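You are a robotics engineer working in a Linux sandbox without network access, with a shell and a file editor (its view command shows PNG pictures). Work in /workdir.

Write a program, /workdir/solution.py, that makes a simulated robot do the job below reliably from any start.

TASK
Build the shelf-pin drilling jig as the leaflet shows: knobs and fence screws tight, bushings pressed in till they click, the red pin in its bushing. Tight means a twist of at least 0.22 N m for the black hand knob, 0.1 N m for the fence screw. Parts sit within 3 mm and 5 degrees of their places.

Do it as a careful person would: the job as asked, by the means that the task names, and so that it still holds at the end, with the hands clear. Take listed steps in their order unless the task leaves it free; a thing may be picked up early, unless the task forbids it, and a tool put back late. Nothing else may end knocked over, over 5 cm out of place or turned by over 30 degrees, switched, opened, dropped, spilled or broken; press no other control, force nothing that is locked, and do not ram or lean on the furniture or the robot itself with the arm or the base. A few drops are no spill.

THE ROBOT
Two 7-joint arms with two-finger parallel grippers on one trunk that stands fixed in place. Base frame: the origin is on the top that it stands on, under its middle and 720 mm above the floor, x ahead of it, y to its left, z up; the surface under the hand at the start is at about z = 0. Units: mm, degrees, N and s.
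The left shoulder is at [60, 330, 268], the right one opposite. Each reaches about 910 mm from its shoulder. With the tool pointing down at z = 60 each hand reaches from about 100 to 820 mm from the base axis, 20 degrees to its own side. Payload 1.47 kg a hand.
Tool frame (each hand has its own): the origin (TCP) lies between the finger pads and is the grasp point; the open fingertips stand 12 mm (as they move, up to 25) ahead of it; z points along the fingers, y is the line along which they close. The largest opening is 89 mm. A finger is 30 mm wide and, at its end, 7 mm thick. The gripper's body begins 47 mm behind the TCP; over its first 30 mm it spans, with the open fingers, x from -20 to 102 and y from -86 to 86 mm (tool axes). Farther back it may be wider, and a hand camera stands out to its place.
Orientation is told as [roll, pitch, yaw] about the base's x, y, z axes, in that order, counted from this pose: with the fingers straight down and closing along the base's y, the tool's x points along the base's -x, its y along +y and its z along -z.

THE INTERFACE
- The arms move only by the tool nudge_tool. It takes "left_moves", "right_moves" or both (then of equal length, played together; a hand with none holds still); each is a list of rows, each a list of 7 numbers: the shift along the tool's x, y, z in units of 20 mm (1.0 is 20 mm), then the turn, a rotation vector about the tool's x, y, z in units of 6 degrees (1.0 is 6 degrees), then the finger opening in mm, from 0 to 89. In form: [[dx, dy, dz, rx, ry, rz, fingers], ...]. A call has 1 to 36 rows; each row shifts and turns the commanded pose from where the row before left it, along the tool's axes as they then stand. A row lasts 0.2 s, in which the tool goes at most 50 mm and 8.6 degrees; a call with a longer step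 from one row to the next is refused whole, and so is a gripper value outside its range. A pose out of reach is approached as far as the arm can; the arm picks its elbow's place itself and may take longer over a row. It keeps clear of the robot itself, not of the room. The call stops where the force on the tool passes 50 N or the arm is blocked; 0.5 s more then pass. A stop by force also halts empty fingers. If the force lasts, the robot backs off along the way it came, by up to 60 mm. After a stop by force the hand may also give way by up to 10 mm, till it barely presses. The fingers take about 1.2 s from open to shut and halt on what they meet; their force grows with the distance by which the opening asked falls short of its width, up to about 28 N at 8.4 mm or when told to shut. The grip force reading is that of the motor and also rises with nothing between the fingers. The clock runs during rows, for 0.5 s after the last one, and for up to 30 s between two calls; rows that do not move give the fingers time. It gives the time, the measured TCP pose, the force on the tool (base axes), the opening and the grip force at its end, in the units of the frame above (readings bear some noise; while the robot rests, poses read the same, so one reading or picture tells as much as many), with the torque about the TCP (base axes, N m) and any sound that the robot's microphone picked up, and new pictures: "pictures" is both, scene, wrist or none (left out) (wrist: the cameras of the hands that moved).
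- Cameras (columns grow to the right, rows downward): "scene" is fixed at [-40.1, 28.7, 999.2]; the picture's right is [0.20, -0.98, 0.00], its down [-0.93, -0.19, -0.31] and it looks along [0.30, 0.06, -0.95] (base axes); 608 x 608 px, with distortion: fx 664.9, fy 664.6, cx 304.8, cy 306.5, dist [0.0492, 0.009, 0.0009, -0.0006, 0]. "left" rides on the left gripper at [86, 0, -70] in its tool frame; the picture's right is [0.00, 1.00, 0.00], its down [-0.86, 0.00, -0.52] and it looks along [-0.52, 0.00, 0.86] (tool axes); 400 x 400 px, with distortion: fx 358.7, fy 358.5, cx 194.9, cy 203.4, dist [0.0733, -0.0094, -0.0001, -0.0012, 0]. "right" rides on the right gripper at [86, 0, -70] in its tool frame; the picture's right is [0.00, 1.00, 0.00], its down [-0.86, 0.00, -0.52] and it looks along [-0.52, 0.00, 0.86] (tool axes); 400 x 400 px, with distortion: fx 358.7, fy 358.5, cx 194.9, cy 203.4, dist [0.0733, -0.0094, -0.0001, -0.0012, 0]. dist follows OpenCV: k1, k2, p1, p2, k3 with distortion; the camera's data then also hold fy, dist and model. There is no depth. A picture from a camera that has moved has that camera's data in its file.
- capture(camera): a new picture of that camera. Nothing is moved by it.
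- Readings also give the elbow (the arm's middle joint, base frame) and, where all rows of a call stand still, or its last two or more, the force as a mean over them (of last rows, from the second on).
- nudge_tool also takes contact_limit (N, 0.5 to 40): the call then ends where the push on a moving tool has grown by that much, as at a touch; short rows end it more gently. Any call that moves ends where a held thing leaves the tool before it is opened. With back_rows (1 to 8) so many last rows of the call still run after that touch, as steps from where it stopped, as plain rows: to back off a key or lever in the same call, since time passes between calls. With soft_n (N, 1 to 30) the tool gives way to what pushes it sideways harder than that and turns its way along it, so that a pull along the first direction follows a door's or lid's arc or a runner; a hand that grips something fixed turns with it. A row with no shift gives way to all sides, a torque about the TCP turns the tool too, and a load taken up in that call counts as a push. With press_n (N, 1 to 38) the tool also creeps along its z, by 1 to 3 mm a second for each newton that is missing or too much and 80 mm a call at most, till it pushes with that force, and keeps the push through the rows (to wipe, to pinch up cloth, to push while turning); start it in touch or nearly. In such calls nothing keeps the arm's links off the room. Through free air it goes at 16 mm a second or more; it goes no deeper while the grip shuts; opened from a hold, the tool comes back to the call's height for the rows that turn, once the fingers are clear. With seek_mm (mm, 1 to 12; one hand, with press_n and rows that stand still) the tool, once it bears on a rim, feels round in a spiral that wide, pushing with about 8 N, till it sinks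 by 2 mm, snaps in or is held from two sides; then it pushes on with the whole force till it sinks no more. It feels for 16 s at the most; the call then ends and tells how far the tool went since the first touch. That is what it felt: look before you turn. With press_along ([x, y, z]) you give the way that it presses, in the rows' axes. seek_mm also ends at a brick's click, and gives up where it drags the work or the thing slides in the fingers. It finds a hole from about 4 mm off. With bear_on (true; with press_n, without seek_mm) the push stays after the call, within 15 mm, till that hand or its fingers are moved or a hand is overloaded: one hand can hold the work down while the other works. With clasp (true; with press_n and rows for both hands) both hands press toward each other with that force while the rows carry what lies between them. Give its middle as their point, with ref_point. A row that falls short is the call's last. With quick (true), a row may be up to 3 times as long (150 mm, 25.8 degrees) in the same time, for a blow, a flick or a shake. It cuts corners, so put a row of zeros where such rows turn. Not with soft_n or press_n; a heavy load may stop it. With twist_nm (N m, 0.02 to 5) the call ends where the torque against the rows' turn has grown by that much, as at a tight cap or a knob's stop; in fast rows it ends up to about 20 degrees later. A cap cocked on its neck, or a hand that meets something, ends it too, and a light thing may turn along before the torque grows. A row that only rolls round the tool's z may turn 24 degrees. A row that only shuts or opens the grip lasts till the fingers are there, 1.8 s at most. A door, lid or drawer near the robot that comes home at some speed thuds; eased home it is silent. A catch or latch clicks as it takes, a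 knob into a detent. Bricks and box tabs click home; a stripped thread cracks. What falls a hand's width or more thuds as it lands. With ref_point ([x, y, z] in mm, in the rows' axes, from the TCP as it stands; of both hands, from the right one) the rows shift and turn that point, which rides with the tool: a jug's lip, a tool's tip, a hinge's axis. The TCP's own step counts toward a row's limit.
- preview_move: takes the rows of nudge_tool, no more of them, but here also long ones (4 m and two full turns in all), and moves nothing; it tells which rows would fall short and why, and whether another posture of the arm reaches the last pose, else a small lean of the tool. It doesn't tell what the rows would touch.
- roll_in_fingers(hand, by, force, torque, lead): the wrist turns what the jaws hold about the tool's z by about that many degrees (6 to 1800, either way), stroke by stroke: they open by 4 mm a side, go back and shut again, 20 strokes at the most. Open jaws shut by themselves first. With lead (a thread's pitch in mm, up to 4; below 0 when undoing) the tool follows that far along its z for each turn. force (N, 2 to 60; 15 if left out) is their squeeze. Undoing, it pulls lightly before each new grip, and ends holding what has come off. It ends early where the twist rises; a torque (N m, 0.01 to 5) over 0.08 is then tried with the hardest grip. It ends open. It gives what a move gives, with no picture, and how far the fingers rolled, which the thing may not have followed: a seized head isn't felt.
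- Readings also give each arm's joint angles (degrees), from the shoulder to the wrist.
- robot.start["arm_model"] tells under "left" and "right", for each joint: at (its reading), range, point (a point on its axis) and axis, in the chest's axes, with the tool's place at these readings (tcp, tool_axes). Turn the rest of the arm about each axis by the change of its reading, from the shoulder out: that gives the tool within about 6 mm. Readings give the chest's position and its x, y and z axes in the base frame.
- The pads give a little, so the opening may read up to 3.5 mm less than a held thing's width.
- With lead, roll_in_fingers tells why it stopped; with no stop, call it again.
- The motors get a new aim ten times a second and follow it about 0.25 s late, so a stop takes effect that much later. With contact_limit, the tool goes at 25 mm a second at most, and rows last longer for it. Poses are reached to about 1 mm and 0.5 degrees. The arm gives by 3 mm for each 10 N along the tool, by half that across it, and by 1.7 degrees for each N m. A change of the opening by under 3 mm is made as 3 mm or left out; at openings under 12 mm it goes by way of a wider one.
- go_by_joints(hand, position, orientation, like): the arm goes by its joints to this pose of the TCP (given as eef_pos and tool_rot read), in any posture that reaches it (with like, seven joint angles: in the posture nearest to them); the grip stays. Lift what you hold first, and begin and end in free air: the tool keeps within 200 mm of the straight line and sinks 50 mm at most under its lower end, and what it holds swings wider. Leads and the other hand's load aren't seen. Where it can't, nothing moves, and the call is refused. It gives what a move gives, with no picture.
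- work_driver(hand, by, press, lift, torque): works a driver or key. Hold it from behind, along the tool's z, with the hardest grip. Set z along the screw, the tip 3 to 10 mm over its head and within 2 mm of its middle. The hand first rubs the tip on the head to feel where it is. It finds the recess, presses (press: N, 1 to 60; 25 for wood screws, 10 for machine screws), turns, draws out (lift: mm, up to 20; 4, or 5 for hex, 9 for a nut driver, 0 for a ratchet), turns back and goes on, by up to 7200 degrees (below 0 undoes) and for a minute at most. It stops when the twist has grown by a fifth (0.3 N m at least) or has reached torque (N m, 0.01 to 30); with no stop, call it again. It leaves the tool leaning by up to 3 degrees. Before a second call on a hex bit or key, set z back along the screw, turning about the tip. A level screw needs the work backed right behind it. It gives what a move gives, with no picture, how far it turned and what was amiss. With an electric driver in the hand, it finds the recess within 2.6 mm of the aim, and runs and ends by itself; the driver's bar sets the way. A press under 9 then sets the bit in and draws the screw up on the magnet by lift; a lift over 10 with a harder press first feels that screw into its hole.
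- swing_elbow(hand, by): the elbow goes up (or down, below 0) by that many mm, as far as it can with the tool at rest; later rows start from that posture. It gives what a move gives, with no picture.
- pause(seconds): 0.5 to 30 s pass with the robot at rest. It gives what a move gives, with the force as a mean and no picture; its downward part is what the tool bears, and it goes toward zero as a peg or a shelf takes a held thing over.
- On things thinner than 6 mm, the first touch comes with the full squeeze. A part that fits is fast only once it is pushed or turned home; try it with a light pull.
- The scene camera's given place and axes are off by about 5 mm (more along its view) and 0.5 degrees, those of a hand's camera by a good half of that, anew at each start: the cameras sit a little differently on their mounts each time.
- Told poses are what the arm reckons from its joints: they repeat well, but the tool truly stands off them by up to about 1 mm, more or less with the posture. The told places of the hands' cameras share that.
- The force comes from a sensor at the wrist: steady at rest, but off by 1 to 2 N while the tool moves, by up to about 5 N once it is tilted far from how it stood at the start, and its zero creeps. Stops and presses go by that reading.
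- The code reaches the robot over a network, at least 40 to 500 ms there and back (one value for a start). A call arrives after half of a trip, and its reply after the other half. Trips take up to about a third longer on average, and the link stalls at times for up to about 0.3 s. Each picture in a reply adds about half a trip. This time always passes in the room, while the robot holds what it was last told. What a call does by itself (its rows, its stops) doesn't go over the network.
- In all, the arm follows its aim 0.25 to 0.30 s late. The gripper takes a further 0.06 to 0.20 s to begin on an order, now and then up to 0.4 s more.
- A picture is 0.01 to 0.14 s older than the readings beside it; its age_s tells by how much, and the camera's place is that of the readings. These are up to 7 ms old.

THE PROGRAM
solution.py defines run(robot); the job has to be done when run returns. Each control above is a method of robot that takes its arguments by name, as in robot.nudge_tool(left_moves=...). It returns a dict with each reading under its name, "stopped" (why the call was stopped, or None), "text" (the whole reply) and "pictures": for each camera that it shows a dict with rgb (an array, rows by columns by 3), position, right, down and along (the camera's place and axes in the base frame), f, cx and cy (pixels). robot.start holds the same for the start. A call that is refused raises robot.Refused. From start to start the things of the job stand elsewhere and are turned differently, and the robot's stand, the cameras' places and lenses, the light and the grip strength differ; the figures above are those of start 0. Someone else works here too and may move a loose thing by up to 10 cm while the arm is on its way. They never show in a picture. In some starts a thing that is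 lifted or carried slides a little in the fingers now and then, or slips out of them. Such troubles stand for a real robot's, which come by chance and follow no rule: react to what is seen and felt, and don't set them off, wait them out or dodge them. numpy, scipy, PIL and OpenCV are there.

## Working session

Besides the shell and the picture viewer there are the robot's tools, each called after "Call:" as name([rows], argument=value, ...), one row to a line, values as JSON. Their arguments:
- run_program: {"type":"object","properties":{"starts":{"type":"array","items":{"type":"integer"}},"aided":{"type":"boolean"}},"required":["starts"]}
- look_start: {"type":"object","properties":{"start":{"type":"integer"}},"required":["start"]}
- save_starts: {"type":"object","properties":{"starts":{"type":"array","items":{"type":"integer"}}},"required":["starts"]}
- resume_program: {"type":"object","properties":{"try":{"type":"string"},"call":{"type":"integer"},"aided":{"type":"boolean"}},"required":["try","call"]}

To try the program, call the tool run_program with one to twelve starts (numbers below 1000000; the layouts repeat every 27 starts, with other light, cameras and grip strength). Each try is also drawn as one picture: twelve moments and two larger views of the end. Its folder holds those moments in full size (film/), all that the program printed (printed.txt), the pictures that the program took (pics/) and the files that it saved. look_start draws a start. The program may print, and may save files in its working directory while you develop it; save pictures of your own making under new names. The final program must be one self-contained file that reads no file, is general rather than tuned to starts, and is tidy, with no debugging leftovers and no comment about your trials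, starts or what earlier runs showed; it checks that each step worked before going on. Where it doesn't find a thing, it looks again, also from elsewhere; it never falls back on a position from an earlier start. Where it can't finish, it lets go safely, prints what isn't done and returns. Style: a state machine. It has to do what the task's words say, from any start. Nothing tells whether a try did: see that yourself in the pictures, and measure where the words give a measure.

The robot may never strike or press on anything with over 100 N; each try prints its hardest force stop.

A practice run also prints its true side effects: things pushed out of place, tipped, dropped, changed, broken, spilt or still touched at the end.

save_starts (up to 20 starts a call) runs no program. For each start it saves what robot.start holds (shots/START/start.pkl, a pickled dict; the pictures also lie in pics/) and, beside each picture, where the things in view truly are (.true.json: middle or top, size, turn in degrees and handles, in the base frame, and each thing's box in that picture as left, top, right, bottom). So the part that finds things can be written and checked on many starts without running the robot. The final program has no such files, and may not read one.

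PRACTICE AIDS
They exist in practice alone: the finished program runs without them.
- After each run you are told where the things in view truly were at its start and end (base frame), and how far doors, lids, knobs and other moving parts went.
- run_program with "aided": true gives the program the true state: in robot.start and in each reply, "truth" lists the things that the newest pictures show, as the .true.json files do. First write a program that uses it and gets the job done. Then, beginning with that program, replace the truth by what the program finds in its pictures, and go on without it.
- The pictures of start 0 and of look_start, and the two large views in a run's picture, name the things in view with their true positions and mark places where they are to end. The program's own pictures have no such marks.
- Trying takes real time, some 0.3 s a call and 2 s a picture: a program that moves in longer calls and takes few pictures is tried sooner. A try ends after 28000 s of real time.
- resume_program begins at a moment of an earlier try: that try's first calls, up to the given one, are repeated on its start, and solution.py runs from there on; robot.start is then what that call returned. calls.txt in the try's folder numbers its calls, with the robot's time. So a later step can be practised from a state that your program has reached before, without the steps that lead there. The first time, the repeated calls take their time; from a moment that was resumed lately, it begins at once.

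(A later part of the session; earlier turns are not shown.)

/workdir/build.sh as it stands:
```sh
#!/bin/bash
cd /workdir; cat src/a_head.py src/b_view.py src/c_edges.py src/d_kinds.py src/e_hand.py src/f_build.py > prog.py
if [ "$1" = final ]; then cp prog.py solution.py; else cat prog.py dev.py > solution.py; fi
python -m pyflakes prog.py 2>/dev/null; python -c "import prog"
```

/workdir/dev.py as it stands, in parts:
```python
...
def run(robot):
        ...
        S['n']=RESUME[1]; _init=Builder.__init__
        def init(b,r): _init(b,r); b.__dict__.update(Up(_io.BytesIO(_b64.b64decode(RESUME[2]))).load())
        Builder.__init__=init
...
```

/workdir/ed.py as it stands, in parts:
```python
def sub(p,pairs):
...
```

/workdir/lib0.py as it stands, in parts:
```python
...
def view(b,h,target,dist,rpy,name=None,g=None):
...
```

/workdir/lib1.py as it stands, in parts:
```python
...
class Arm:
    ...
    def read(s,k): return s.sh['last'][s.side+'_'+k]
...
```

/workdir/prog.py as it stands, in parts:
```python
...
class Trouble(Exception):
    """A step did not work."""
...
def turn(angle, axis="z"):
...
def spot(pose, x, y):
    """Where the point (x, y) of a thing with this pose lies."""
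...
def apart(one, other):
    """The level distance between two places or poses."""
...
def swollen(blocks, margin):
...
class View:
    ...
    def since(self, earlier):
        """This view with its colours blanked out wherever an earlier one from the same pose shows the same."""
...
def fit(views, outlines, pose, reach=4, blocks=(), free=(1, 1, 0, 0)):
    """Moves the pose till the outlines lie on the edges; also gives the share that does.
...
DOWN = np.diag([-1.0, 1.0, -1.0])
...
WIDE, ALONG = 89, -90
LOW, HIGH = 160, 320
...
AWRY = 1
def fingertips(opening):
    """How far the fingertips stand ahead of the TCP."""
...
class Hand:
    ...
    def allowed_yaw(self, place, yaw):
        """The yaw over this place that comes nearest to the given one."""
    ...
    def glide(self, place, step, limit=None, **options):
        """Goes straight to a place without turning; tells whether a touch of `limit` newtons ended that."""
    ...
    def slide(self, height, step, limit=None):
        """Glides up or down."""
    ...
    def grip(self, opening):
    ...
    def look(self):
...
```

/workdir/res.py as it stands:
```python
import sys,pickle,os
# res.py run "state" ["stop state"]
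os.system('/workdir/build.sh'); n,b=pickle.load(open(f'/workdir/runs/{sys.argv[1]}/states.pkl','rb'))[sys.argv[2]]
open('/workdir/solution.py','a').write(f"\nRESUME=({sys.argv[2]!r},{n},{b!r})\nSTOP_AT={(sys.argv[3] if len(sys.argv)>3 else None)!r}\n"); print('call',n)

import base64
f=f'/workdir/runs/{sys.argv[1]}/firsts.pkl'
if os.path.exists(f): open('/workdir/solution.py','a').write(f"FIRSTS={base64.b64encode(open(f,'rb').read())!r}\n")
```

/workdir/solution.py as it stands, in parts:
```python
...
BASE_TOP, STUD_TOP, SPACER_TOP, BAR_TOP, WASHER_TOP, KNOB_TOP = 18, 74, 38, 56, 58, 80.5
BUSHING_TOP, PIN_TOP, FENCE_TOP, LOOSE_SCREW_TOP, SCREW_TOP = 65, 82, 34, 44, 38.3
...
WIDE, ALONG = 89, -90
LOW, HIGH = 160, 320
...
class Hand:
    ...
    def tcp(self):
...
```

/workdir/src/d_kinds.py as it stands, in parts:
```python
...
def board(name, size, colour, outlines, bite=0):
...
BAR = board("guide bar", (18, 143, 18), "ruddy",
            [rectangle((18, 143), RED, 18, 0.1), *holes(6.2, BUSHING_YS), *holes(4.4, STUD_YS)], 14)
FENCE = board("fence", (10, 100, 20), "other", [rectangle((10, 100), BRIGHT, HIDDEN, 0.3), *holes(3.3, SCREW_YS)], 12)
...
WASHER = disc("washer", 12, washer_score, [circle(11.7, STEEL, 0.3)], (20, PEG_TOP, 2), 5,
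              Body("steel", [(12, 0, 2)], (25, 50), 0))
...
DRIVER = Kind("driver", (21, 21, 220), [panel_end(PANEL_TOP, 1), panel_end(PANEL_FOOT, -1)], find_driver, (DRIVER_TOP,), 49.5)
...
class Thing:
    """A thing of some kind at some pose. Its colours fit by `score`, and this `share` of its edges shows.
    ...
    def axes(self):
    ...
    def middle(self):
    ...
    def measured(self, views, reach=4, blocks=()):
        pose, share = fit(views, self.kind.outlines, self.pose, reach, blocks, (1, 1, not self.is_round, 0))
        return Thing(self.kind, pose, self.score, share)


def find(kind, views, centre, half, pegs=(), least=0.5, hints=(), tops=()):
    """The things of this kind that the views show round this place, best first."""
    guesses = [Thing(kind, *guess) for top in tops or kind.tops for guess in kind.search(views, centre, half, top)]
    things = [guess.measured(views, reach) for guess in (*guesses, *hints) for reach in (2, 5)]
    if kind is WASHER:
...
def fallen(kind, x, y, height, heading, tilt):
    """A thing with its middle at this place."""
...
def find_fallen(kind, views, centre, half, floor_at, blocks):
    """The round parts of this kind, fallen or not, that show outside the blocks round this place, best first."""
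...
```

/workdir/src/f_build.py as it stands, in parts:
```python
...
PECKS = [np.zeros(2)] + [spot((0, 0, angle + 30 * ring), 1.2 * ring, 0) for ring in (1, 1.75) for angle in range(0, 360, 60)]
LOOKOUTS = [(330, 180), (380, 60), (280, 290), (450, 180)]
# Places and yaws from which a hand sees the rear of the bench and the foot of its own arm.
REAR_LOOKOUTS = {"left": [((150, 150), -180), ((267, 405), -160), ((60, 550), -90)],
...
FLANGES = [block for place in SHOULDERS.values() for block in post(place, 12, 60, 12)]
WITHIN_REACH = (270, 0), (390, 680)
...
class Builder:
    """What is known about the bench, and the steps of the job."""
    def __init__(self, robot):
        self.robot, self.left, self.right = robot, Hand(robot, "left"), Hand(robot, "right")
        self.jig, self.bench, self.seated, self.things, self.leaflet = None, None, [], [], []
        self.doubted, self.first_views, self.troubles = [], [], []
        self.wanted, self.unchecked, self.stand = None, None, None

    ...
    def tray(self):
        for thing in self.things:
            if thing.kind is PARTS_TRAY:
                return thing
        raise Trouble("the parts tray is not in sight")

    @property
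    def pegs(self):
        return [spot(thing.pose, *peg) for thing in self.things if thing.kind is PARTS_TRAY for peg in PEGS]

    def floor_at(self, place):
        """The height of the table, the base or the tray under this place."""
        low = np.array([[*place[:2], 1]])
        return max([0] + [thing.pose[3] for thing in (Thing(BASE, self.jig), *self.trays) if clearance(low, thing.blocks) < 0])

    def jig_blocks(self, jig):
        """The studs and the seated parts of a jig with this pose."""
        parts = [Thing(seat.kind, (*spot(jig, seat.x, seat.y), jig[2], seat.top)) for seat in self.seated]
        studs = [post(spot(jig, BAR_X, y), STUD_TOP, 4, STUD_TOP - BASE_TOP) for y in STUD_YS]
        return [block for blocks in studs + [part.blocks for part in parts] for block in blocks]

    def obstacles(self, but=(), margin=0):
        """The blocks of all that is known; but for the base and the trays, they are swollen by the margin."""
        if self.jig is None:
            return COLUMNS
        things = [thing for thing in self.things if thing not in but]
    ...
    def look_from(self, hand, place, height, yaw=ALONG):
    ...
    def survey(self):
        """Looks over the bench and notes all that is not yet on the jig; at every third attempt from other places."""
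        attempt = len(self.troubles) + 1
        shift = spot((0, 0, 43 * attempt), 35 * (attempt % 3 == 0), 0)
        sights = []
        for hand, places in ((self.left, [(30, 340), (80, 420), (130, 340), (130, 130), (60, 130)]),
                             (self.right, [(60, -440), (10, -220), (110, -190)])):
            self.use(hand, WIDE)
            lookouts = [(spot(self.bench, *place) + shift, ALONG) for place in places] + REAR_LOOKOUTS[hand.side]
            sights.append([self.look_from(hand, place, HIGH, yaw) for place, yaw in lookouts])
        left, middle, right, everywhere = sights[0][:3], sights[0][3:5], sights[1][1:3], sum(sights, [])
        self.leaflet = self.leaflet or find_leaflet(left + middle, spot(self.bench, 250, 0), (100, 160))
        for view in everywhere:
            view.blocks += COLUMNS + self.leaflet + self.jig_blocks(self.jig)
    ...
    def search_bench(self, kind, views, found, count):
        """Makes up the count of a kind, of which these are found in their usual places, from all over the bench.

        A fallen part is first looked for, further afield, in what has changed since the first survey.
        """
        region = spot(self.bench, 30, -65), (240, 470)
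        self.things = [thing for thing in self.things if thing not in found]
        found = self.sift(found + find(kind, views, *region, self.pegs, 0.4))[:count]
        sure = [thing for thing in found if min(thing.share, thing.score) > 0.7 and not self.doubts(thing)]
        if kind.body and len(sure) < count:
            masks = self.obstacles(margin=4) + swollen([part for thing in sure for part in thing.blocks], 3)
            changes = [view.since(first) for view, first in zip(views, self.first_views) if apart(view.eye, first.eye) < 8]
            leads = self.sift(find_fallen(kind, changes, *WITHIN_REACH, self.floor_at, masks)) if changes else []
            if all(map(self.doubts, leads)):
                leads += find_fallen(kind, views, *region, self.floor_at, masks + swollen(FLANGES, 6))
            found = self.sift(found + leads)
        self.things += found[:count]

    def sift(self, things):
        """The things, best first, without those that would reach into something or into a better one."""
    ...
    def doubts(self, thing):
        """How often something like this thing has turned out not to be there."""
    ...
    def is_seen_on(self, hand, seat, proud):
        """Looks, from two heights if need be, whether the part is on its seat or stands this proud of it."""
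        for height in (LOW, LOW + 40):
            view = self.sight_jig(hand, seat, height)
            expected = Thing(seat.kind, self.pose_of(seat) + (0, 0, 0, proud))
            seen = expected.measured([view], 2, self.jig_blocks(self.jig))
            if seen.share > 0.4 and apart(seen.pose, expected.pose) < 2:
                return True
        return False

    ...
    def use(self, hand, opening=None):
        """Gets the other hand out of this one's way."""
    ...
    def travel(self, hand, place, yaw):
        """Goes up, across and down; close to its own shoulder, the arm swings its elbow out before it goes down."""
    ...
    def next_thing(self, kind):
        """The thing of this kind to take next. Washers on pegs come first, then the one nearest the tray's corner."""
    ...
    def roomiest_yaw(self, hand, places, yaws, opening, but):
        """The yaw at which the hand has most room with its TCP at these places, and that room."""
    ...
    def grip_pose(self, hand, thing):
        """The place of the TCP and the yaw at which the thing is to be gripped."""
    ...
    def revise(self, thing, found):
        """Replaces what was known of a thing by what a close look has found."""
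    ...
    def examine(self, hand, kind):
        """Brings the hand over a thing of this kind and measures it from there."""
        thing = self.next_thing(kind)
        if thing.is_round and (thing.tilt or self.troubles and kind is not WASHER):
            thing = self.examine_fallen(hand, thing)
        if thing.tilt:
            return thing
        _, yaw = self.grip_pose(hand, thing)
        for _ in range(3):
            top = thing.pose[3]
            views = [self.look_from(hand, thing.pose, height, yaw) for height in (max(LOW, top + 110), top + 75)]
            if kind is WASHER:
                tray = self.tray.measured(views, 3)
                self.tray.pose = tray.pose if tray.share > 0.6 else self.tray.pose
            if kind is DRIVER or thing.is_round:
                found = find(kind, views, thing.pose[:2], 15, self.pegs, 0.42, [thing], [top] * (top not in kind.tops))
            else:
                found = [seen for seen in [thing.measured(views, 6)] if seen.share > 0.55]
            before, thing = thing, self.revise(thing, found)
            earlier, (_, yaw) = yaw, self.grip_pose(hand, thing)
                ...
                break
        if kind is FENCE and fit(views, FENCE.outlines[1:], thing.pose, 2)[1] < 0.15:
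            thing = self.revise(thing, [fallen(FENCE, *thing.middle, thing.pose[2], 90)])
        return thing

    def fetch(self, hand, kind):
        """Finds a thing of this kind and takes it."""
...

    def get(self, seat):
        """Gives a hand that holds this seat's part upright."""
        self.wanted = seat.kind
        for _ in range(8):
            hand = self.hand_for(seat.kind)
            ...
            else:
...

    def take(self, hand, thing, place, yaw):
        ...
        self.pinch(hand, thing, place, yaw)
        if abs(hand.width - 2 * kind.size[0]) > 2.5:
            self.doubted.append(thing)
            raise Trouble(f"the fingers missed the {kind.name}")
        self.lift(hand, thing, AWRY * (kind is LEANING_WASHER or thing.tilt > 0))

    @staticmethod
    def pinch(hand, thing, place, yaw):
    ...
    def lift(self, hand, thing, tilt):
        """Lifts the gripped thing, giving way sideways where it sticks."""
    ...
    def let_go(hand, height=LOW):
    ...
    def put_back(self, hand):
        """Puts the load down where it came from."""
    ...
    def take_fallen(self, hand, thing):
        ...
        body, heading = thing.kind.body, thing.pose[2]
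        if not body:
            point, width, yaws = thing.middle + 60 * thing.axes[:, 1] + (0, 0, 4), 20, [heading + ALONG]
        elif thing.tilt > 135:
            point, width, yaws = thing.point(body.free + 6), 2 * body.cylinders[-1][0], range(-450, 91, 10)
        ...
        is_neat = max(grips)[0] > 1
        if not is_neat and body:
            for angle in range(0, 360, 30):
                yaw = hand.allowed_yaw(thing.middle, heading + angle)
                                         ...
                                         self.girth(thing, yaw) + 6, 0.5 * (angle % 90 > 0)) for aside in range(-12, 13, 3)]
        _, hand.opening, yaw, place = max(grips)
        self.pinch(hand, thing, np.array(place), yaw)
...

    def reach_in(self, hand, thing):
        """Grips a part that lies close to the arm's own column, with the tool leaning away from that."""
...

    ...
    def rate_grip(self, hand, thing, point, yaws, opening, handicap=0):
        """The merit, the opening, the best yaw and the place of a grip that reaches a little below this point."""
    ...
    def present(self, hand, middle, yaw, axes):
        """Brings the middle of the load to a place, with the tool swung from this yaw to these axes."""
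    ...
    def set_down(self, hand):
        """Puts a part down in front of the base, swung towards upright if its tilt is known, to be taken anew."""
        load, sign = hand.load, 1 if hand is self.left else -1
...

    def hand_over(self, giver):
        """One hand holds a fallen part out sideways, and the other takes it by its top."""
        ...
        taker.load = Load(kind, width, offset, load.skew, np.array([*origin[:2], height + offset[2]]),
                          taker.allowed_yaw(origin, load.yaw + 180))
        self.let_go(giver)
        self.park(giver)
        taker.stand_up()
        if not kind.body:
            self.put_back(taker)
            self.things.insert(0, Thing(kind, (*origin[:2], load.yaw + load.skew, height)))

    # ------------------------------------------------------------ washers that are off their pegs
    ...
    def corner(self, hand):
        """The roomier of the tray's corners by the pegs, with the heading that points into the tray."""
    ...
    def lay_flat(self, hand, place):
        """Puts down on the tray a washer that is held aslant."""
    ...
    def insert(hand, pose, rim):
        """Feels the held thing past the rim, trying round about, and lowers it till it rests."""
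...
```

```bash
cd /workdir && cp -r src src_bak_1200 && python - <<'E'
from ed import sub
sub('d_kinds.py',[('''        return Thing(self.kind, pose, self.score, share)
''','''        return Thing(self.kind, pose, self.score, share)

    def shows_holes(self, views):
        """Whether a board's holes show where they should; its sides do not tell where it lies lengthwise."""
        pose, share = fit(views, self.kind.outlines[1:], self.pose, 2)
        return share > 0.35 and apart(pose, self.pose) < 2.5
''')])
sub('f_build.py',[
(('''        if kind.body and len(sure) < count:''','''        self.things += found[:count]'''),'''        changes = (view.since(first) for view, first in zip(views, self.first_views) if apart(view.eye, first.eye) < 8)
        changes, leads = list(changes) if len(sure) < count else [], []
        if kind.body and len(sure) < count:
            masks = self.obstacles(margin=4) + swollen([part for thing in sure for part in thing.blocks], 3)
            leads = self.sift(find_fallen(kind, changes, *WITHIN_REACH, self.floor_at, masks)) if changes else []
            if all(map(self.doubts, leads)):
                leads += find_fallen(kind, views, *region, self.floor_at, masks + swollen(FLANGES, 6))
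        elif changes and kind in (BAR, FENCE):
            leads = find(kind, changes, self.jig[:2], 160, least=0.3, tops=[kind.size[2] + rise for rise in (0, 8, 16)])
        found = self.sift(found + leads)
'''),
('''            if seen.share > 0.4 and apart(seen.pose, expected.pose) < 2:
''','''            if seen.share > 0.4 and apart(seen.pose, expected.pose) < 2 and (seen.is_round or seen.shows_holes([view])):
'''),
('''        thing = self.next_thing(kind)
        if thing.is_round and (''','''        thing = self.next_thing(kind)
        if kind in (BAR, FENCE):
            return self.examine_board(hand, thing)
        if thing.is_round and ('''),
(('''            if kind is DRIVER or thing.is_round:''','''            before, thing = thing'''),'''            found = find(kind, views, thing.pose[:2], 15, self.pegs, 0.42, [thing], [top] * (top not in kind.tops))
'''),
(('''        if kind is FENCE and fit(views''','''    def fetch(self'''),'''        return thing

    def examine_board(self, hand, thing):
        """Measures the guide bar or the fence, and tells whether it lies free, on its side, or on or by something."""
        kind, (place, yaw) = thing.kind, self.grip_pose(hand, thing)
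        views = [self.look_from(hand, place, height, yaw) for height in (LOW, thing.pose[3] + 75)]
        seen = thing.measured(views, 6)
        rise = max(seen.pose[3] - kind.size[2], *(self.floor_at(spot(seen.pose, 0, end * kind.size[1])) for end in (1, -1)))
        if rise > 0 or self.room_by(hand, thing, seen) < 1:
            found = [fallen(kind, *seen.middle, seen.pose[2], AWRY)] if seen.share > 0.3 else []
        elif kind is FENCE and self.troubles and not seen.shows_holes(views):
            found = [fallen(kind, *seen.middle, seen.pose[2], 90)] if seen.share > 0.55 else []
        else:
            found = [seen] if seen.share > 0.55 and seen.shows_holes(views) else []
        return self.revise(thing, found)

    def room_by(self, hand, board, moved):
        """How much room the fingers would have for a board if it lay where the moved one does."""
        place, yaw = self.grip_pose(hand, moved)
        return self.roomiest_yaw(hand, [place], [yaw], 2 * board.kind.size[0] + 6, [board])[1]

'''),
('''        if abs(hand.width - 2 * kind.size[0]) > 2.5:
            self.doubted.append(thing)
            raise Trouble(f"the fingers missed the {kind.name}")
''','''        if abs(hand.width - 2 * kind.size[0]) > 2.5:
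            self.doubted.append(thing)
            raise Trouble(f"the fingers missed the {kind.name}")
        if kind in (BAR, FENCE) and not thing.shows_holes([hand.look()]):
            raise Trouble(f"the fingers are not at the middle of the {kind.name}")
'''),
('''            point, width, yaws = thing.middle + 60 * thing.axes[:, 1] + (0, 0, 4), 20, [heading + ALONG]
''','''            point = thing.middle + 60 * (thing.tilt > AWRY) * thing.axes[:, 1] + (0, 0, 4)
            width, yaws = 2 * thing.kind.size[0], [heading + ALONG]
'''),
('''        if not is_neat and body:
''','''        if not is_neat and not body:
            self.drag(hand, thing)
            raise Trouble(f"the fingers had no room for the {thing.kind.name}")
        if not is_neat:
'''),
('''    def reach_in(self, hand, thing):''','''    def drag(self, hand, thing):
        """Draws a board to its roomier side, with the shut fingers pressing on its top."""
        heading, top = thing.pose[2:]
        ends = [Thing(thing.kind, (*spot((*thing.middle[:2], heading), aside, 0), heading, top)) for aside in (18, -18)]
        end = max(ends, key=partial(self.room_by, hand, thing))
        hand.opening, height = 0, thing.middle[2] + thing.kind.size[2] / 2 + fingertips(0)
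        self.travel(hand, (*thing.middle[:2], height + 25), heading + ALONG)
        hand.grip(0)
        if hand.slide(height - 12, 1, 3):
            hand.glide(np.array([*end.pose[:2], hand.aim[2]]), 2, 22, press_n=6)
        hand.slide(LOW, 20)

    def reach_in(self, hand, thing):'''),
(('''        """Puts a part down in front of the base''','''    def hand_over(self'''),'''        """Puts a part down beside the base, swung towards upright if its tilt is known, to be taken anew."""
        load, sign = hand.load, 1 if hand is self.left else -1
        if load.kind.size == WASHER.size:
            return self.lay_flat(hand, spot(self.corner(self.right), 18, 0))
        place = np.array([np.clip(self.jig[0] - 105, 110, 140), 95 * sign, 45] if load.kind.body else [*spot(self.jig, 115, 0), 75])
        lean = min(load.tilt, 40) * (load.tilt > AWRY)
        yaw = 90 * sign - 180 if lean else hand.allowed_yaw(place, ALONG - load.skew * bool(load.kind.body))
        self.present(hand, place, yaw, turn(yaw) @ DOWN @ turn(lean, "y"))
        hand.slide(hand.aim[2] - place[2] - 2, 1.5, 2.5)
        self.let_go(hand)
        if not load.kind.body:
            return self.survey()
        self.things.insert(0, fallen(load.kind, *place[:2], load.kind.size[2] / 2, 0, AWRY))

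'''),
('''                          taker.allowed_yaw(origin, load.yaw + 180))
''','''                          taker.allowed_yaw(origin, load.yaw + 180), 0 if kind.body else AWRY)
'''),
('''        if not kind.body:
            self.put_back(taker)
            self.things.insert(0, Thing(kind, (*origin[:2], load.yaw + load.skew, height)))
''',''),
])
E
./build.sh; grep -n "def search_bench" -A22 src/f_build.py; cat ed.py
```

```text
210:    def search_bench(self, kind, views, found, count):
211-        """Makes up the count of a kind, of which these are found in their usual places, from all over the bench.
212-
213-        A fallen part is first looked for, further afield, in what has changed since the first survey.
214-        """
215-        region = spot(self.bench, 30, -65), (240, 470)
216-        self.things = [thing for thing in self.things if thing not in found]
217-        found = self.sift(found + find(kind, views, *region, self.pegs, 0.4))[:count]
218-        sure = [thing for thing in found if min(thing.share, thing.score) > 0.7 and not self.doubts(thing)]
219-        changes = (view.since(first) for view, first in zip(views, self.first_views) if apart(view.eye, first.eye) < 8)
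220-        changes, leads = list(changes) if len(sure) < count else [], []
221-        if kind.body and len(sure) < count:
222-            masks = self.obstacles(margin=4) + swollen([part for thing in sure for part in thing.blocks], 3)
223-            leads = self.sift(find_fallen(kind, changes, *WITHIN_REACH, self.floor_at, masks)) if changes else []
224-            if all(map(self.doubts, leads)):
225-                leads += find_fallen(kind, views, *region, self.floor_at, masks + swollen(FLANGES, 6))
226-        elif changes and kind in (BAR, FENCE):
227-            leads = find(kind, changes, self.jig[:2], 160, least=0.3, tops=[kind.size[2] + rise for rise in (0, 8, 16)])
228-        found = self.sift(found + leads)
229-        self.things += found[:count]
230-
231-    def sift(self, things):
232-        """The things, best first, without those that would reach into something or into a better one."""
def sub(p,pairs):
    p='/workdir/src/'+p; s=open(p).read()
    for a,b in pairs:
        if isinstance(a,tuple):
            i=s.index(a[0]); j=s.index(a[1],i); s=s[:i]+b+s[j:]
        else:
            assert s.count(a)==1,(a,s.count(a)); s=s.replace(a,b)
    open(p,'w').write(s)
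```

```bash
cd /workdir && python - <<'E'
from ed import sub
sub('f_build.py',[
(('''    def search_bench(self''','''    def sift(self'''),'''    def search_bench(self, kind, views, found, count):
        """Makes up the count of a kind, of which these are found in their usual places, from all over the bench."""
        region = spot(self.bench, 30, -65), (240, 470)
        self.things = [thing for thing in self.things if thing not in found]
        found = self.sift(found + find(kind, views, *region, self.pegs, 0.4))[:count]
        sure = [thing for thing in found if min(thing.share, thing.score) > 0.7 and not self.doubts(thing)]
        if len(sure) < count:
            found = self.sift(found + self.search_fallen(kind, views, region, sure))
        self.things += found[:count]

    def search_fallen(self, kind, views, region, sure):
        """Leads to a fallen part that is not one of the sure ones, first from what has changed since the first survey."""
        changes = [view.since(first) for view, first in zip(views, self.first_views) if apart(view.eye, first.eye) < 8]
        if not kind.body:
            tops = [kind.size[2] + rise for rise in (0, 8, 16)]
            return find(kind, changes, self.jig[:2], 160, least=0.3, tops=tops) if changes and kind in (BAR, FENCE) else []
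        masks = self.obstacles(margin=4) + swollen([part for thing in sure for part in thing.blocks], 3)
        leads = self.sift(find_fallen(kind, changes, *WITHIN_REACH, self.floor_at, masks)) if changes else []
        if all(map(self.doubts, leads)):
            leads += find_fallen(kind, views, *region, self.floor_at, masks + swollen(FLANGES, 6))
        return leads

''')])
E
cat > drop2.txt <<'E'

# experiment: let a board fall at chosen points of its way
_carry0=Builder.carry_to
def _carry(b,hand,seat):
    if PLAN and seat.kind.name==PLAN[0][0]:
        _,dx,dy,dyaw,z=PLAN.pop(0); b.troubles.clear()
        b.travel(hand,(*spot(b.jig,dx,dy),z),b.jig[2]+ALONG+dyaw)
        load,hand.load=hand.load,None; hand.grip(load.width+9); hand.slide(LOW,30)
        b.robot.capture(camera=hand.side) if 0 else hand.look()
        raise Trouble('the %s has slipped (put %s)'%(seat.kind.name,(dx,dy,dyaw,z)))
    return _carry0(b,hand,seat)
Builder.carry_to=_carry
E
python res.py 059_start293 "fit fence 1" "set screw 1"; cat drop2.txt >> solution.py; echo "PLAN=[('fence',25,0,0,160),('fence',45,0,3,160),('fence',12,10,0,160),('fence',62,0,-4,160),('fence',70,0,0,60),('fence',35,0,8,160)]" >> solution.py
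```

```text
call 680
```

Call:
resume_program(try="059_start293", call=680, aided=true)

```text
start 293: the program ran to its end; ended at 2386 s after 469 calls; force stops 5, the hardest at 50 N; side effects: none; picture: runs/060_start293/film.png
truly, at the start (base frame, mm): jig base middle [270.0, 60.0, 37.0], turned -90.0 degrees; guide bar middle [385.0, 69.0, 9.0], turned -89.0 degrees; jig fence middle [440.0, 55.0, 10.0], turned -91.0 degrees; jig spacer middle [363.0, 253.0, 10.0], turned -117.0 degrees; fender washer middle [248.0, -186.0, 19.0], turned -96.0 degrees; jig spacer middle [375.0, 353.0, 10.0], turned -88.0 degrees; fender washer middle [254.0, -225.0, 29.0], turned -90.0 degrees; index pin middle [306.0, -245.0, 26.0], turned -90.0 degrees; drill bushing middle [254.0, 365.0, 21.0], turned -90.0 degrees; drill bushing middle [254.0, 315.0, 21.0], turned -90.0 degrees; drill bushing middle [254.0, 265.0, 21.0], turned -90.0 degrees; drill bushing middle [306.0, 365.0, 21.0], turned -90.0 degrees; drill bushing middle [306.0, 315.0, 21.0], turned -90.0 degrees; drill bushing middle [306.0, 265.0, 21.0], turned -90.0 degrees; black hand knob middle [421.0, 271.0, 11.0], turned -85.0 degrees; fence screw middle [306.0, -145.0, 21.0], turned -90.0 degrees
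truly, at the end (base frame, mm): jig base middle [273.0, 50.0, 37.0], turned -91.0 degrees; guide bar middle [251.0, 50.0, 47.0], turned -91.0 degrees; jig fence middle [288.0, 51.0, 28.0], turned -97.0 degrees; fender washer middle [252.0, 176.0, 57.0], turned -75.0 degrees; jig spacer middle [253.0, 176.0, 28.0], turned -82.0 degrees; index pin middle [252.0, 130.0, 59.0], turned -90.0 degrees; drill bushing middle [252.0, 130.0, 53.0], turned -91.0 degrees; drill bushing middle [249.0, -30.0, 53.0], turned -91.0 degrees; drill bushing middle [251.0, 98.0, 53.0], turned -90.0 degrees; drill bushing middle [250.0, 2.0, 53.0], turned -92.0 degrees; drill bushing middle [250.0, 34.0, 53.0], turned -92.0 degrees; drill bushing middle [251.0, 66.0, 53.0], turned -92.0 degrees; black hand knob middle [252.0, 176.0, 69.0], turned -121.0 degrees; fence screw middle [306.0, -145.0, 21.0], turned -90.0 degrees; black hand knob middle [249.0, -74.0, 69.0], turned -126.0 degrees; fence screw middle [306.0, -195.0, 21.0], turned -90.0 degrees
fit fence 1: the fence has slipped (put (25, 0, 0, 160))
fit fence 1: no fence is in sight
fit fence 1: the fence is not where it was
fit fence 1: the left hand was stopped on its way
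fit fence 1: the left hand was stopped on its way
fit fence 1: the right hand was stopped on its way
fit fence 1: the left hand was stopped on its way
fit fence 1: the left hand was stopped on its way
fit fence 1: no fence is in sight
fit fence 1: the fingers had no room for the fence
fit fence 1: no fence is in sight
fit fence 1: the fence is not where it was
Not done: "fit fence 1" and all that follows it.
calls 1149 t 2385.7 cpu 296
```

```bash
cd /workdir && grep -v "\.settle\|^   look\|T drill\|T fender\|T index\|T black\|T fence\|T jig sp\|T guide\|find \(washer\|screw\|driver\)\|sight_jig\|take_posture\|T .*strip\|T pressure" runs/060_start293/trace.txt | grep -v "travel.move.*[0-9]\]  $" | cut -c1-190 | head -90
```

```text
      T jig base [274.0, 51.0, 37.0] -91.0 0
      T jig fence [440.0, 55.0, 10.0] -91.0 0
== fit fence 1 call 680 t 0
   fit fence/examine_board [2, 3] [441.25 54.60 -1.10 20.00] d [0.23 1.05 -0.07] 0.92
   fit shows_holes [2, 3] [441.30 54.58 -1.10 20.00] d [0.05 -0.02 0.00] 0.89
#688 1317 l settle.move [440.9 54.9 55.2] [-0.1 -0.2 -91.2] F[0.1 0.0 -1.0] Tz-0.02 w 30.8 J[17 19 -9]  
#689 1320 l pinch.slide [440.8 54.9 33.0] [-0.1 -0.2 -91.2] F[0.0 0.1 -0.8] Tz-0.02 w 30.8 J[18 17 -10]  
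#690 1322 l pinch.grip [440.6 54.9 32.8] [-0.1 -0.2 -91.2] F[-0.2 0.1 -0.8] Tz-0.02 w 19.9 J[18 17 -10]  
   fit shows_holes [4] [441.43 54.93 -1.10 20.00] d [0.17 0.33 0.00] 1.00
#692 1324 l lift.slide [440.1 54.8 58.2] [-0.1 -0.2 -91.2] F[0.2 -0.1 -1.5] Tz-0.03 w 19.9 J[17 18 -8]  
#694 1328 l _carry.grip [299.9 50.1 160.2] [0.0 0.2 -90.8] F[0.3 -0.1 -0.8] Tz-0.02 w 29.2 J[23 26 8] thud 
#695 1329 l _carry.slide [299.9 50.1 160.1] [0.0 0.2 -90.8] F[0.2 0.0 -0.9] Tz-0.03 w 29.2 J[23 26 8]  
      T jig fence [290.0, 52.0, 28.0] -97.0 11
!! fit fence 1 Trouble('the fence has slipped (put (25, 0, 0, 160))')
   find fence [10, 11] [483.4 45.3 -3.5 20.0] 0.56*0.75 [230.1 7.4 -0.9 20.0] 0.98*0.39 [231.9 109.4 -1.1 20.0] 0.90*0.39 [322.3 129.0 -0.8 20.0] 0.46*0.27
   find fence [7, 8, 9, 10, 11, 12, 13, 14, 15, 16, 17, 18, 19, 20] [483.4 45.6 -3.5 20.0] 0.56*0.75 [229.3 4.7 -0.7 20.0] 0.69*0.54 [230.8 102.4 -1.1 20.0] 0.58*0.55 [229.9 43.3 -1.0 20.0] 
   find fence [7, 8, 9, 10, 11, 12, 13, 14, 15, 16, 17, 18, 19, 20] [229.3 4.7 -0.7 20.0] 0.70*0.61 [230.9 104.2 -1.1 20.0] 0.57*0.59 [230.3 69.4 -0.9 20.0] 0.66*0.50 [234.8 47.9 -1.0 36.0] 
== fit fence 1 call 729 t 1390.1
!! fit fence 1 Trouble('no fence is in sight')
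   find fence [25, 26] [228.7 -17.7 -1.1 20.0] 0.83*0.54 [231.2 109.8 -1.1 20.0] 0.76*0.55 [483.5 43.1 -3.6 20.0] 0.54*0.76 [227.9 -58.9 -1.2 20.0] 0.74*0.38
   find fence [22, 23, 24, 25, 26, 27, 28, 29, 30, 31, 32, 33, 34, 35] [483.5 44.8 -3.5 20.0] 0.54*0.73 [228.9 -3.9 -0.6 20.0] 0.64*0.53 [230.7 107.8 -1.1 20.0] 0.59*0.56 [229.5 43.1 -0.9 20
   find fence [27, 28, 29, 33, 34, 35] [227.3 6.9 0.6 20.0] 0.47*0.55 [226.9 100.8 -3.2 20.0] 0.33*0.50 [284.2 -62.2 -29.5 20.0] 0.44*0.34 [228.9 -74.8 1.3 36.0] 0.38*0.33
== fit fence 1 call 763 t 1476.0
   fit fence/examine_board [37, 38] [230.60 -76.21 0.58 36.00] d [1.75 -1.37 -0.73] 0.25
!! fit fence 1 Trouble('the fence is not where it was')
#770 1506 r free_hands.grip [228.4 -73.9 111.2] [0.1 0.0 -88.8] F[0.7 -1.0 -1.7] Tz0.00 w 40.8 J[40 18 10]  
#771 1508 r free_hands.slide [228.5 -74.1 159.5] [0.1 0.0 -88.8] F[0.3 -1.0 -1.9] Tz-0.01 w 40.8 J[40 17 10]  
   find fence [43, 44] [482.8 37.5 -3.6 20.0] 0.55*0.76 [231.8 100.8 -1.1 20.0] 0.96*0.41 [230.2 7.2 -0.9 20.0] 0.98*0.39 [322.1 128.6 -0.8 20.0] 0.48*0.28
   find fence [40, 41, 42, 43, 44, 45, 46, 47, 48, 49, 50, 51, 52, 53] [483.1 43.1 -3.4 20.0] 0.55*0.75 [229.5 5.1 -0.7 20.0] 0.70*0.53 [230.1 46.1 -0.9 20.0] 0.67*0.47 [230.9 102.3 -1.1 20.
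   find fence [40, 41, 42, 43, 44, 45, 46, 47, 48, 49, 50, 51, 52, 53] [229.4 5.1 -0.7 20.0] 0.69*0.58 [230.8 101.2 -1.1 20.0] 0.59*0.59 [232.6 64.2 -0.7 28.0] 0.64*0.47 [235.8 118.7 -0.9 36
== fit fence 1 call 805 t 1569.9
   fit fence/examine_board [55, 56] [231.24 66.49 -1.06 28.00] d [-1.31 2.27 -0.34] 0.44
#814 1607 l travel.move [231.2 66.5 89.6] [-0.2 0.2 -91.0] F[0.5 0.2 -1.0] Tz-0.03 w 9.6 J[28 31 15]  STOP stopped in row 2 (left hand): the force on the tool passed its limit at 50 N (the r
!! fit fence 1 Trouble('the left hand was stopped on its way')
#815 1608 l free_hands.grip [231.3 66.2 90.4] [-0.1 0.2 -91.0] F[-0.1 0.0 0.7] Tz-0.04 w 19.6 J[28 31 15]  
#816 1610 l free_hands.slide [231.7 66.6 159.4] [-0.1 0.1 -91.0] F[0.5 0.3 -0.9] Tz-0.03 w 19.6 J[29 27 16]  
   find fence [61, 62] [482.8 38.1 -3.6 20.0] 0.52*0.75 [229.8 6.1 -0.9 20.0] 1.00*0.39 [231.3 99.1 -0.9 20.0] 0.92*0.40 [228.9 -61.0 -0.6 20.0] 0.71*0.29 [232.6 167.5 -1.3 20.0] 0.43*0.31
   find fence [58, 59, 60, 61, 62, 63, 64, 65, 66, 67, 68, 69, 70, 71] [483.3 45.6 -3.5 20.0] 0.56*0.75 [229.4 4.7 -0.7 20.0] 0.70*0.53 [230.7 100.5 -1.1 20.0] 0.63*0.56 [230.1 63.1 -0.8 20.
   find fence [58, 59, 60, 61, 62, 63, 64, 65, 66, 67, 68, 69, 70, 71] [231.4 5.1 -0.9 28.0] 0.72*0.56 [230.7 100.7 -1.1 20.0] 0.64*0.58 [232.3 71.8 -0.8 28.0] 0.70*0.47 [230.0 52.8 -0.8 20.
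== fit fence 1 call 849 t 1671.5
   fit fence/examine_board [73, 74] [230.73 5.08 -0.90 28.00] d [-0.67 0.01 0.01] 0.50
#858 1711 l travel.move [231.0 5.1 89.8] [0.0 0.1 -90.8] F[-2.5 1.2 3.2] Tz-0.03 w 12.8 J[25 37 7]  STOP stopped in row 2 (left hand): the force on the tool passed its limit at 50 N (the rea
!! fit fence 1 Trouble('the left hand was stopped on its way')
#859 1712 l free_hands.grip [231.3 4.9 90.5] [0.0 0.0 -90.8] F[0.5 0.2 -0.5] Tz-0.03 w 24.0 J[26 37 7]  
#860 1715 l free_hands.slide [230.9 5.2 159.9] [0.0 0.0 -90.9] F[0.7 0.0 -1.0] Tz-0.03 w 24.0 J[27 34 12]  
   find fence [79, 80] [483.4 45.7 -3.5 20.0] 0.55*0.76 [229.8 -5.2 -0.9 20.0] 0.92*0.40 [231.6 109.0 -1.1 20.0] 0.85*0.40 [321.7 106.2 -0.8 20.0] 0.54*0.27
   find fence [76, 77, 78, 79, 80, 81, 82, 83, 84, 85, 86, 87, 88, 89] [229.4 4.2 -0.8 20.0] 0.73*0.55 [483.4 45.8 -3.4 20.0] 0.53*0.75 [231.0 102.2 -1.0 20.0] 0.67*0.56 [243.5 338.2 -0.2 20
   find fence [81, 82, 83, 87, 88, 89] [228.8 99.8 -2.2 20.0] 0.46*0.64 [226.2 -1.9 2.3 28.0] 0.45*0.64 [275.3 -71.1 -26.3 28.0] 0.53*0.36 [225.6 54.6 -1.6 20.0] 0.35*0.50 [232.3 175.9 -10.6
== fit fence 1 call 893 t 1776.2
   fit fence/examine_board [91, 92] [229.49 -1.84 -0.56 28.00] d [3.30 0.11 -2.83] 0.37
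#900 1805 r travel.move [227.5 -0.9 89.1] [0.2 -0.1 -89.5] F[-3.0 -0.8 0.3] Tz-0.01 w 18.0 J[38 25 4]  STOP stopped in row 2 (right hand): the force on the tool passed its limit at 50 N (the
!! fit fence 1 Trouble('the right hand was stopped on its way')
#901 1806 r free_hands.grip [228.2 -0.6 89.7] [0.3 0.0 -89.5] F[-0.7 -1.0 0.3] Tz0.00 w 28.8 J[38 25 4]  
#902 1808 r free_hands.slide [227.9 -0.2 159.5] [0.3 0.0 -89.5] F[-0.2 -1.0 -1.6] Tz-0.01 w 28.8 J[39 23 7]  
   find fence [97, 98] [230.0 7.4 -0.9 20.0] 0.98*0.41 [483.4 45.0 -3.6 20.0] 0.51*0.74 [231.7 104.8 -1.0 20.0] 0.87*0.42 [322.0 129.1 -0.7 20.0] 0.44*0.27
   find fence [94, 95, 96, 97, 98, 99, 100, 101, 102, 103, 104, 105, 106, 107] [483.4 47.0 -3.4 20.0] 0.58*0.75 [229.8 4.8 -0.8 20.0] 0.67*0.54 [231.2 100.9 -1.0 20.0] 0.63*0.54 [230.3 44.5 
   find fence [94, 95, 96, 97, 98, 99, 100, 101, 102, 103, 104, 105, 106, 107] [229.7 4.8 -0.7 20.0] 0.68*0.61 [231.1 99.5 -1.0 20.0] 0.62*0.63 [232.9 71.0 -0.8 28.0] 0.75*0.49 [236.1 119.2 
== fit fence 1 call 936 t 1871.3
   fit fence/examine_board [109, 110] [232.23 74.19 -1.34 28.00] d [-0.64 3.18 -0.49] 0.36
#945 1910 l travel.move [231.9 72.3 90.4] [-0.1 0.2 -91.1] F[0.7 0.2 -0.8] Tz-0.03 w 3.1 J[28 30 15]  STOP stopped in row 2 (left hand): the force on the tool passed its limit at 50 N (the r
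!! fit fence 1 Trouble('the left hand was stopped on its way')
#946 1911 l free_hands.grip [232.2 71.9 90.5] [0.0 0.1 -91.1] F[2.1 0.0 1.5] Tz-0.02 w 13.7 J[28 30 15]  
#947 1914 l free_hands.slide [231.4 72.8 159.9] [0.0 0.0 -91.2] F[0.8 0.5 -0.9] Tz-0.01 w 13.2 J[29 26 16]  
   find fence [115, 116] [230.0 6.7 -1.0 20.0] 0.98*0.40 [231.6 96.6 -1.0 20.0] 0.92*0.41 [483.1 40.3 -3.5 20.0] 0.51*0.75 [322.2 129.1 -0.8 20.0] 0.46*0.27
   find fence [112, 113, 114, 115, 116, 117, 118, 119, 120, 121, 122, 123, 124, 125] [483.2 45.1 -3.4 20.0] 0.55*0.74 [229.5 5.0 -0.7 20.0] 0.68*0.53 [231.0 103.5 -1.0 20.0] 0.62*0.54 [230.3
   find fence [112, 113, 114, 115, 116, 117, 118, 119, 120, 121, 122, 123, 124, 125] [229.5 5.0 -0.7 20.0] 0.69*0.61 [230.9 100.4 -1.1 20.0] 0.64*0.60 [232.2 46.9 -0.9 28.0] 0.76*0.49 [235.9
== fit fence 1 call 980 t 1974.5
   fit fence/examine_board [127, 128] [231.50 48.08 -1.15 28.00] d [-0.68 1.22 -0.21] 0.43
#989 2012 l travel.move [231.4 47.6 89.5] [0.0 0.1 -91.1] F[0.3 0.4 -0.7] Tz-0.02 w 4.3 J[27 33 13]  STOP stopped in row 2 (left hand): the force on the tool passed its limit at 50 N (the re
!! fit fence 1 Trouble('the left hand was stopped on its way')
#990 2013 l free_hands.grip [231.1 47.2 90.3] [0.0 0.0 -91.1] F[0.4 0.6 -0.4] Tz-0.01 w 14.4 J[27 33 13]  
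#991 2016 l free_hands.slide [230.8 47.4 160.5] [0.1 0.0 -91.1] F[0.4 0.6 -0.6] Tz-0.02 w 14.4 J[29 29 15]  
   find fence [133, 134] [482.6 37.1 -3.7 20.0] 0.55*0.72 [230.6 42.3 -0.9 20.0] 0.94*0.25
   find fence [130, 131, 132, 133, 134, 135, 136, 137, 138, 139, 140, 141, 142, 143] [483.1 45.1 -3.5 20.0] 0.54*0.73 [229.7 5.1 -0.6 20.0] 0.62*0.49 [231.1 103.0 -1.0 20.0] 0.56*0.51
   find fence [135, 136, 137, 141, 142, 143] [228.2 -3.4 1.2 20.0] 0.53*0.45 [228.7 99.4 -2.4 20.0] 0.45*0.49 [280.9 -60.4 -26.9 20.0] 0.46*0.34
== fit fence 1 call 1024 t 2076.4
!! fit fence 1 Trouble('no fence is in sight')
   find fence [148, 149] [483.2 44.8 -3.5 20.0] 0.53*0.75 [230.2 6.3 -0.9 20.0] 1.00*0.39 [231.7 101.5 -1.0 20.0] 0.92*0.40 [322.2 129.7 -0.7 20.0] 0.46*0.28
   find fence [145, 146, 147, 148, 149, 150, 151, 152, 153, 154, 155, 156, 157, 158] [483.3 45.5 -3.4 20.0] 0.56*0.75 [229.5 4.8 -0.7 20.0] 0.68*0.54 [230.9 101.2 -1.1 20.0] 0.64*0.54 [230.0
   find fence [145, 146, 147, 148, 149, 150, 151, 152, 153, 154, 155, 156, 157, 158] [229.4 4.8 -0.7 20.0] 0.68*0.61 [230.9 100.9 -1.1 20.0] 0.63*0.65 [232.6 55.4 -0.8 28.0] 0.73*0.51 [236.1
== fit fence 1 call 1058 t 2156.2
   fit fence/examine_board [160, 161] [231.28 52.05 -1.09 28.00] d [-1.34 -3.39 -0.26] 0.50
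#1068 2195 l drag.grip [231.2 51.6 80.5] [0.2 0.0 -90.8] F[0.4 2.8 5.8] Tz-0.02 w 0.0 J[26 34 13]  
#1069 2197 l drag.slide [231.1 51.7 80.6] [0.0 0.0 -90.8] F[0.5 0.9 -0.3] Tz-0.02 w 0.0 J[26 34 13]  STOP stopped in row 3 (left hand): the force on the tool changed by as much as was asked;
#1070 2199 l take_fallen.drag [211.9 53.6 59.9] [0.1 0.0 -90.8] F[0.3 0.6 -0.7] Tz-0.02 w 0.0 J[27 37 14]  
#1071 2201 l take_fallen.drag [212.0 52.0 69.2] [0.1 0.0 -90.8] F[0.4 0.9 -0.8] Tz-0.02 w 0.0 J[28 36 15]  
#1072 2202 l take_fallen.drag [213.1 52.6 74.7] [0.1 -0.1 -90.8] F[0.3 0.8 -0.7] Tz-0.02 w 0.0 J[28 36 16]  
#1073 2204 l drag.slide [213.1 52.9 159.4] [0.1 -0.1 -90.8] F[0.5 0.7 -0.8] Tz-0.02 w 0.0 J[30 31 18]  
!! fit fence 1 Trouble('the fingers had no room for the fence')
      T jig base [273.0, 50.0, 37.0] -91.0 0
```

```bash
cd /workdir && python - <<'E'
from t12 import *
ims=[cv2.resize((load('060_start293',n).rgb*255).astype(np.uint8)[::-1,::-1],None,fx=1.1,fy=1.1) for n in (5,6,10,11)]
cv2.imwrite('m1.png',np.hstack(ims)[...,::-1])
E
```

```text
(no output)
```

View /workdir/m1.png

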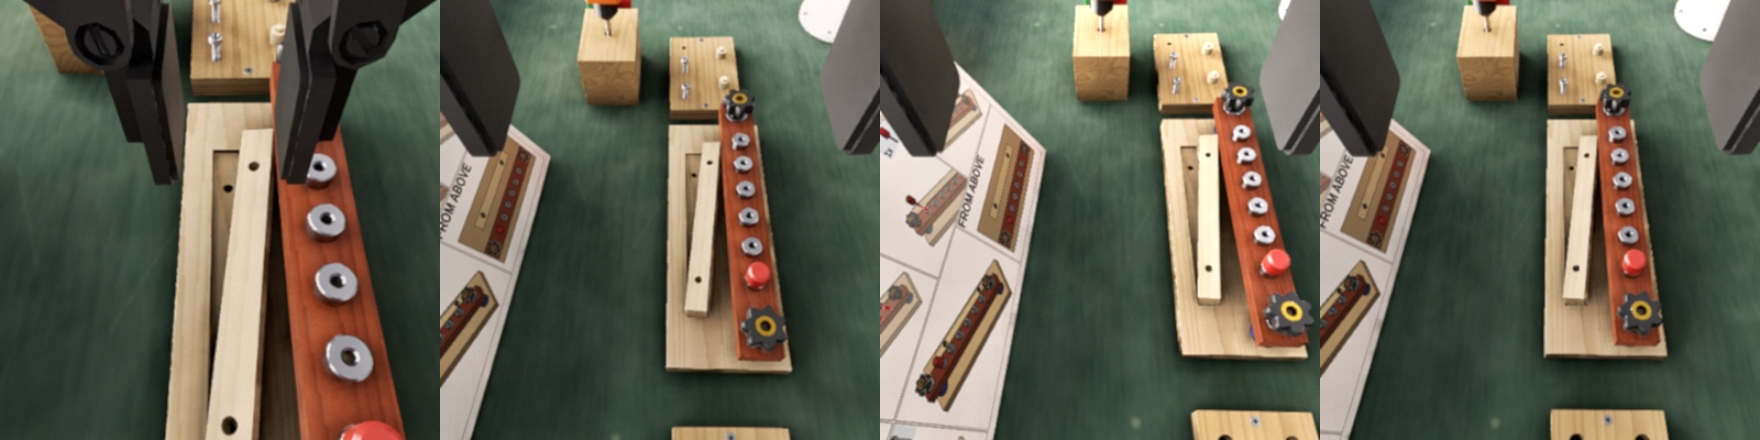

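```bash
cd /workdir && python - <<'E'
from ed import sub
sub('f_build.py',[
('''LOOKOUTS = [(330, 180), (380, 60), (280, 290), (450, 180)]
''','''LOOKOUTS, OVERLOOK = [(330, 180), (380, 60), (280, 290), (450, 180)], (60, 130)
'''),
('(130, 130), (60, 130)]','(130, 130), OVERLOOK]'),
('self.doubted, self.first_views, self.troubles = [], [], []','self.doubted, self.first_views, self.jig_views, self.troubles = [], [], [], []'),
(('''        """Leads to a fallen part that''','''        masks = self.obstacles(margin=4)'''),'''        """Leads to a fallen part that is not one of the sure ones, first from what has changed since earlier views."""
        earlier = self.first_views if kind.body else self.jig_views if kind is self.wanted else []
        changes = [view.since(first) for view in views for first in earlier if apart(view.eye, first.eye) < 8]
        if not kind.body:
            guesses = kind.search(changes, self.jig[:2], 150, kind.size[2] + BASE_TOP / 2) if changes else []
            return [Thing(kind, (*pose[:3], self.floor_at(pose) + kind.size[2]), score) for pose, score in guesses]
'''),
('''        self.wanted = seat.kind
''','''        if not seat.kind.body and seat.kind is not self.wanted:
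            self.use(self.left, WIDE)
            self.jig_views = [self.look_from(self.left, spot(self.bench, *OVERLOOK), HIGH)]
        self.wanted = seat.kind
'''),
(('''        if not body:
            point = thing.middle + 60''','''        elif thing.tilt > 135:'''),'''        if not body:
            return self.take_board(hand, thing)
'''),
('''        elif thing.tilt > 135:''','''        if thing.tilt > 135:'''),
('''        if not is_neat and not body:
            self.drag(hand, thing)
            raise Trouble(f"the fingers had no room for the {thing.kind.name}")
''',''),
(('''        _, hand.opening, yaw, place = max(grips)''','''    def reach_in(self'''),'''        self.seize(hand, thing, max(grips), width if is_neat else np.inf)

    def take_board(self, hand, thing):
        """Grips a fallen board where there is room, off its middle if it is to go from hand to hand."""
        width, yaws = 2 * thing.kind.size[0], [thing.pose[2] + ALONG]
        grips = [self.rate_grip(hand, thing, thing.middle + along * thing.axes[:, 1] + (0, 0, 4), yaws, width + spare)
                 for along in (60, 0, 30, -30, -60, 80, -80) for spare in (11, 6)]
        is_neat = thing.tilt > AWRY and max(grips[:2])[0] > 1
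        if max(grips)[0] < 0.5:
            self.drag(hand, thing)
            raise Trouble(f"the fingers had no room for the {thing.kind.name}")
        self.seize(hand, thing, max(grips[:2] if is_neat else grips), width if is_neat else np.inf)

    def seize(self, hand, thing, grip, width):
        """Takes a fallen part with this grip; its tilt counts as known if the fingers stop at this width."""
        _, hand.opening, yaw, place = grip
        self.pinch(hand, thing, np.array(place), yaw)
        if hand.width < 3.5:
            self.doubted.append(thing)
            raise Trouble(f"the fingers missed the {thing.kind.name}")
        self.lift(hand, thing, thing.tilt if abs(hand.width - width) < 3 else AWRY)

    def drag(self, hand, thing):
        """Draws a board to its roomier side, with the shut fingers pressing on its top."""
        pose = (*thing.middle[:2], thing.pose[2], thing.middle[2] + thing.kind.size[2] / 2)
        ends = [Thing(thing.kind, (*spot(pose, aside, 0), *pose[2:])) for aside in (18, -18)]
        end, height = max(ends, key=partial(self.room_by, hand, thing)), pose[3] + fingertips(0)
        hand.grip(0)
        self.travel(hand, (*pose[:2], PIN_TOP + 35), pose[2] + ALONG)
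        if hand.slide(height - 8, 2, 3) and hand.tcp[2] < height + 12:
            hand.glide(np.array([*end.pose[:2], hand.aim[2]]), 2, 22, press_n=6)
        hand.slide(LOW, 20)

'''),
])
E
sed -i 's/b.robot.capture(camera=hand.side) if 0 else hand.look()/hand.look()/' drop2.txt
python - <<'E'
s=open('/workdir/dev.py').read()
s=s.replace("def init(b,r): _init(b,r); b.__dict__.update","def init(b,r): _init(b,r); b.__dict__.update")
open('/workdir/dev.py','w').write(s)
E
cat > /workdir/fr.sh <<'E'
#!/bin/bash
grep -v "\.settle\|^   look\|T drill\|T fender\|T index\|T black\|T fence\|T jig sp\|T guide\|   find \|sight_jig\|take_posture\|T .*strip\|T pressure\|free_hands\|let_go\|^==" /workdir/runs/$1/trace.txt | grep -v "\(move\|swing\) .*[0-9]\]  $" | sed 's/ F\[.*\] Tz[-0-9.]* w/ w/; s/J\[[-0-9 ]*\]//; s/STOP stopped in row.*tool/STOP/; s/Trouble//' | cut -c1-${W:-125}
E
chmod +x fr.sh
python res.py 059_start293 "fit fence 1" "set screw 1"; cat drop2.txt >> solution.py; echo "PLAN=[('fence',25,0,0,160),('fence',45,0,3,160),('fence',12,10,0,160),('fence',62,0,-4,160),('fence',70,0,0,60),('fence',35,0,8,160)]" >> solution.py
```

```text
call 680
```

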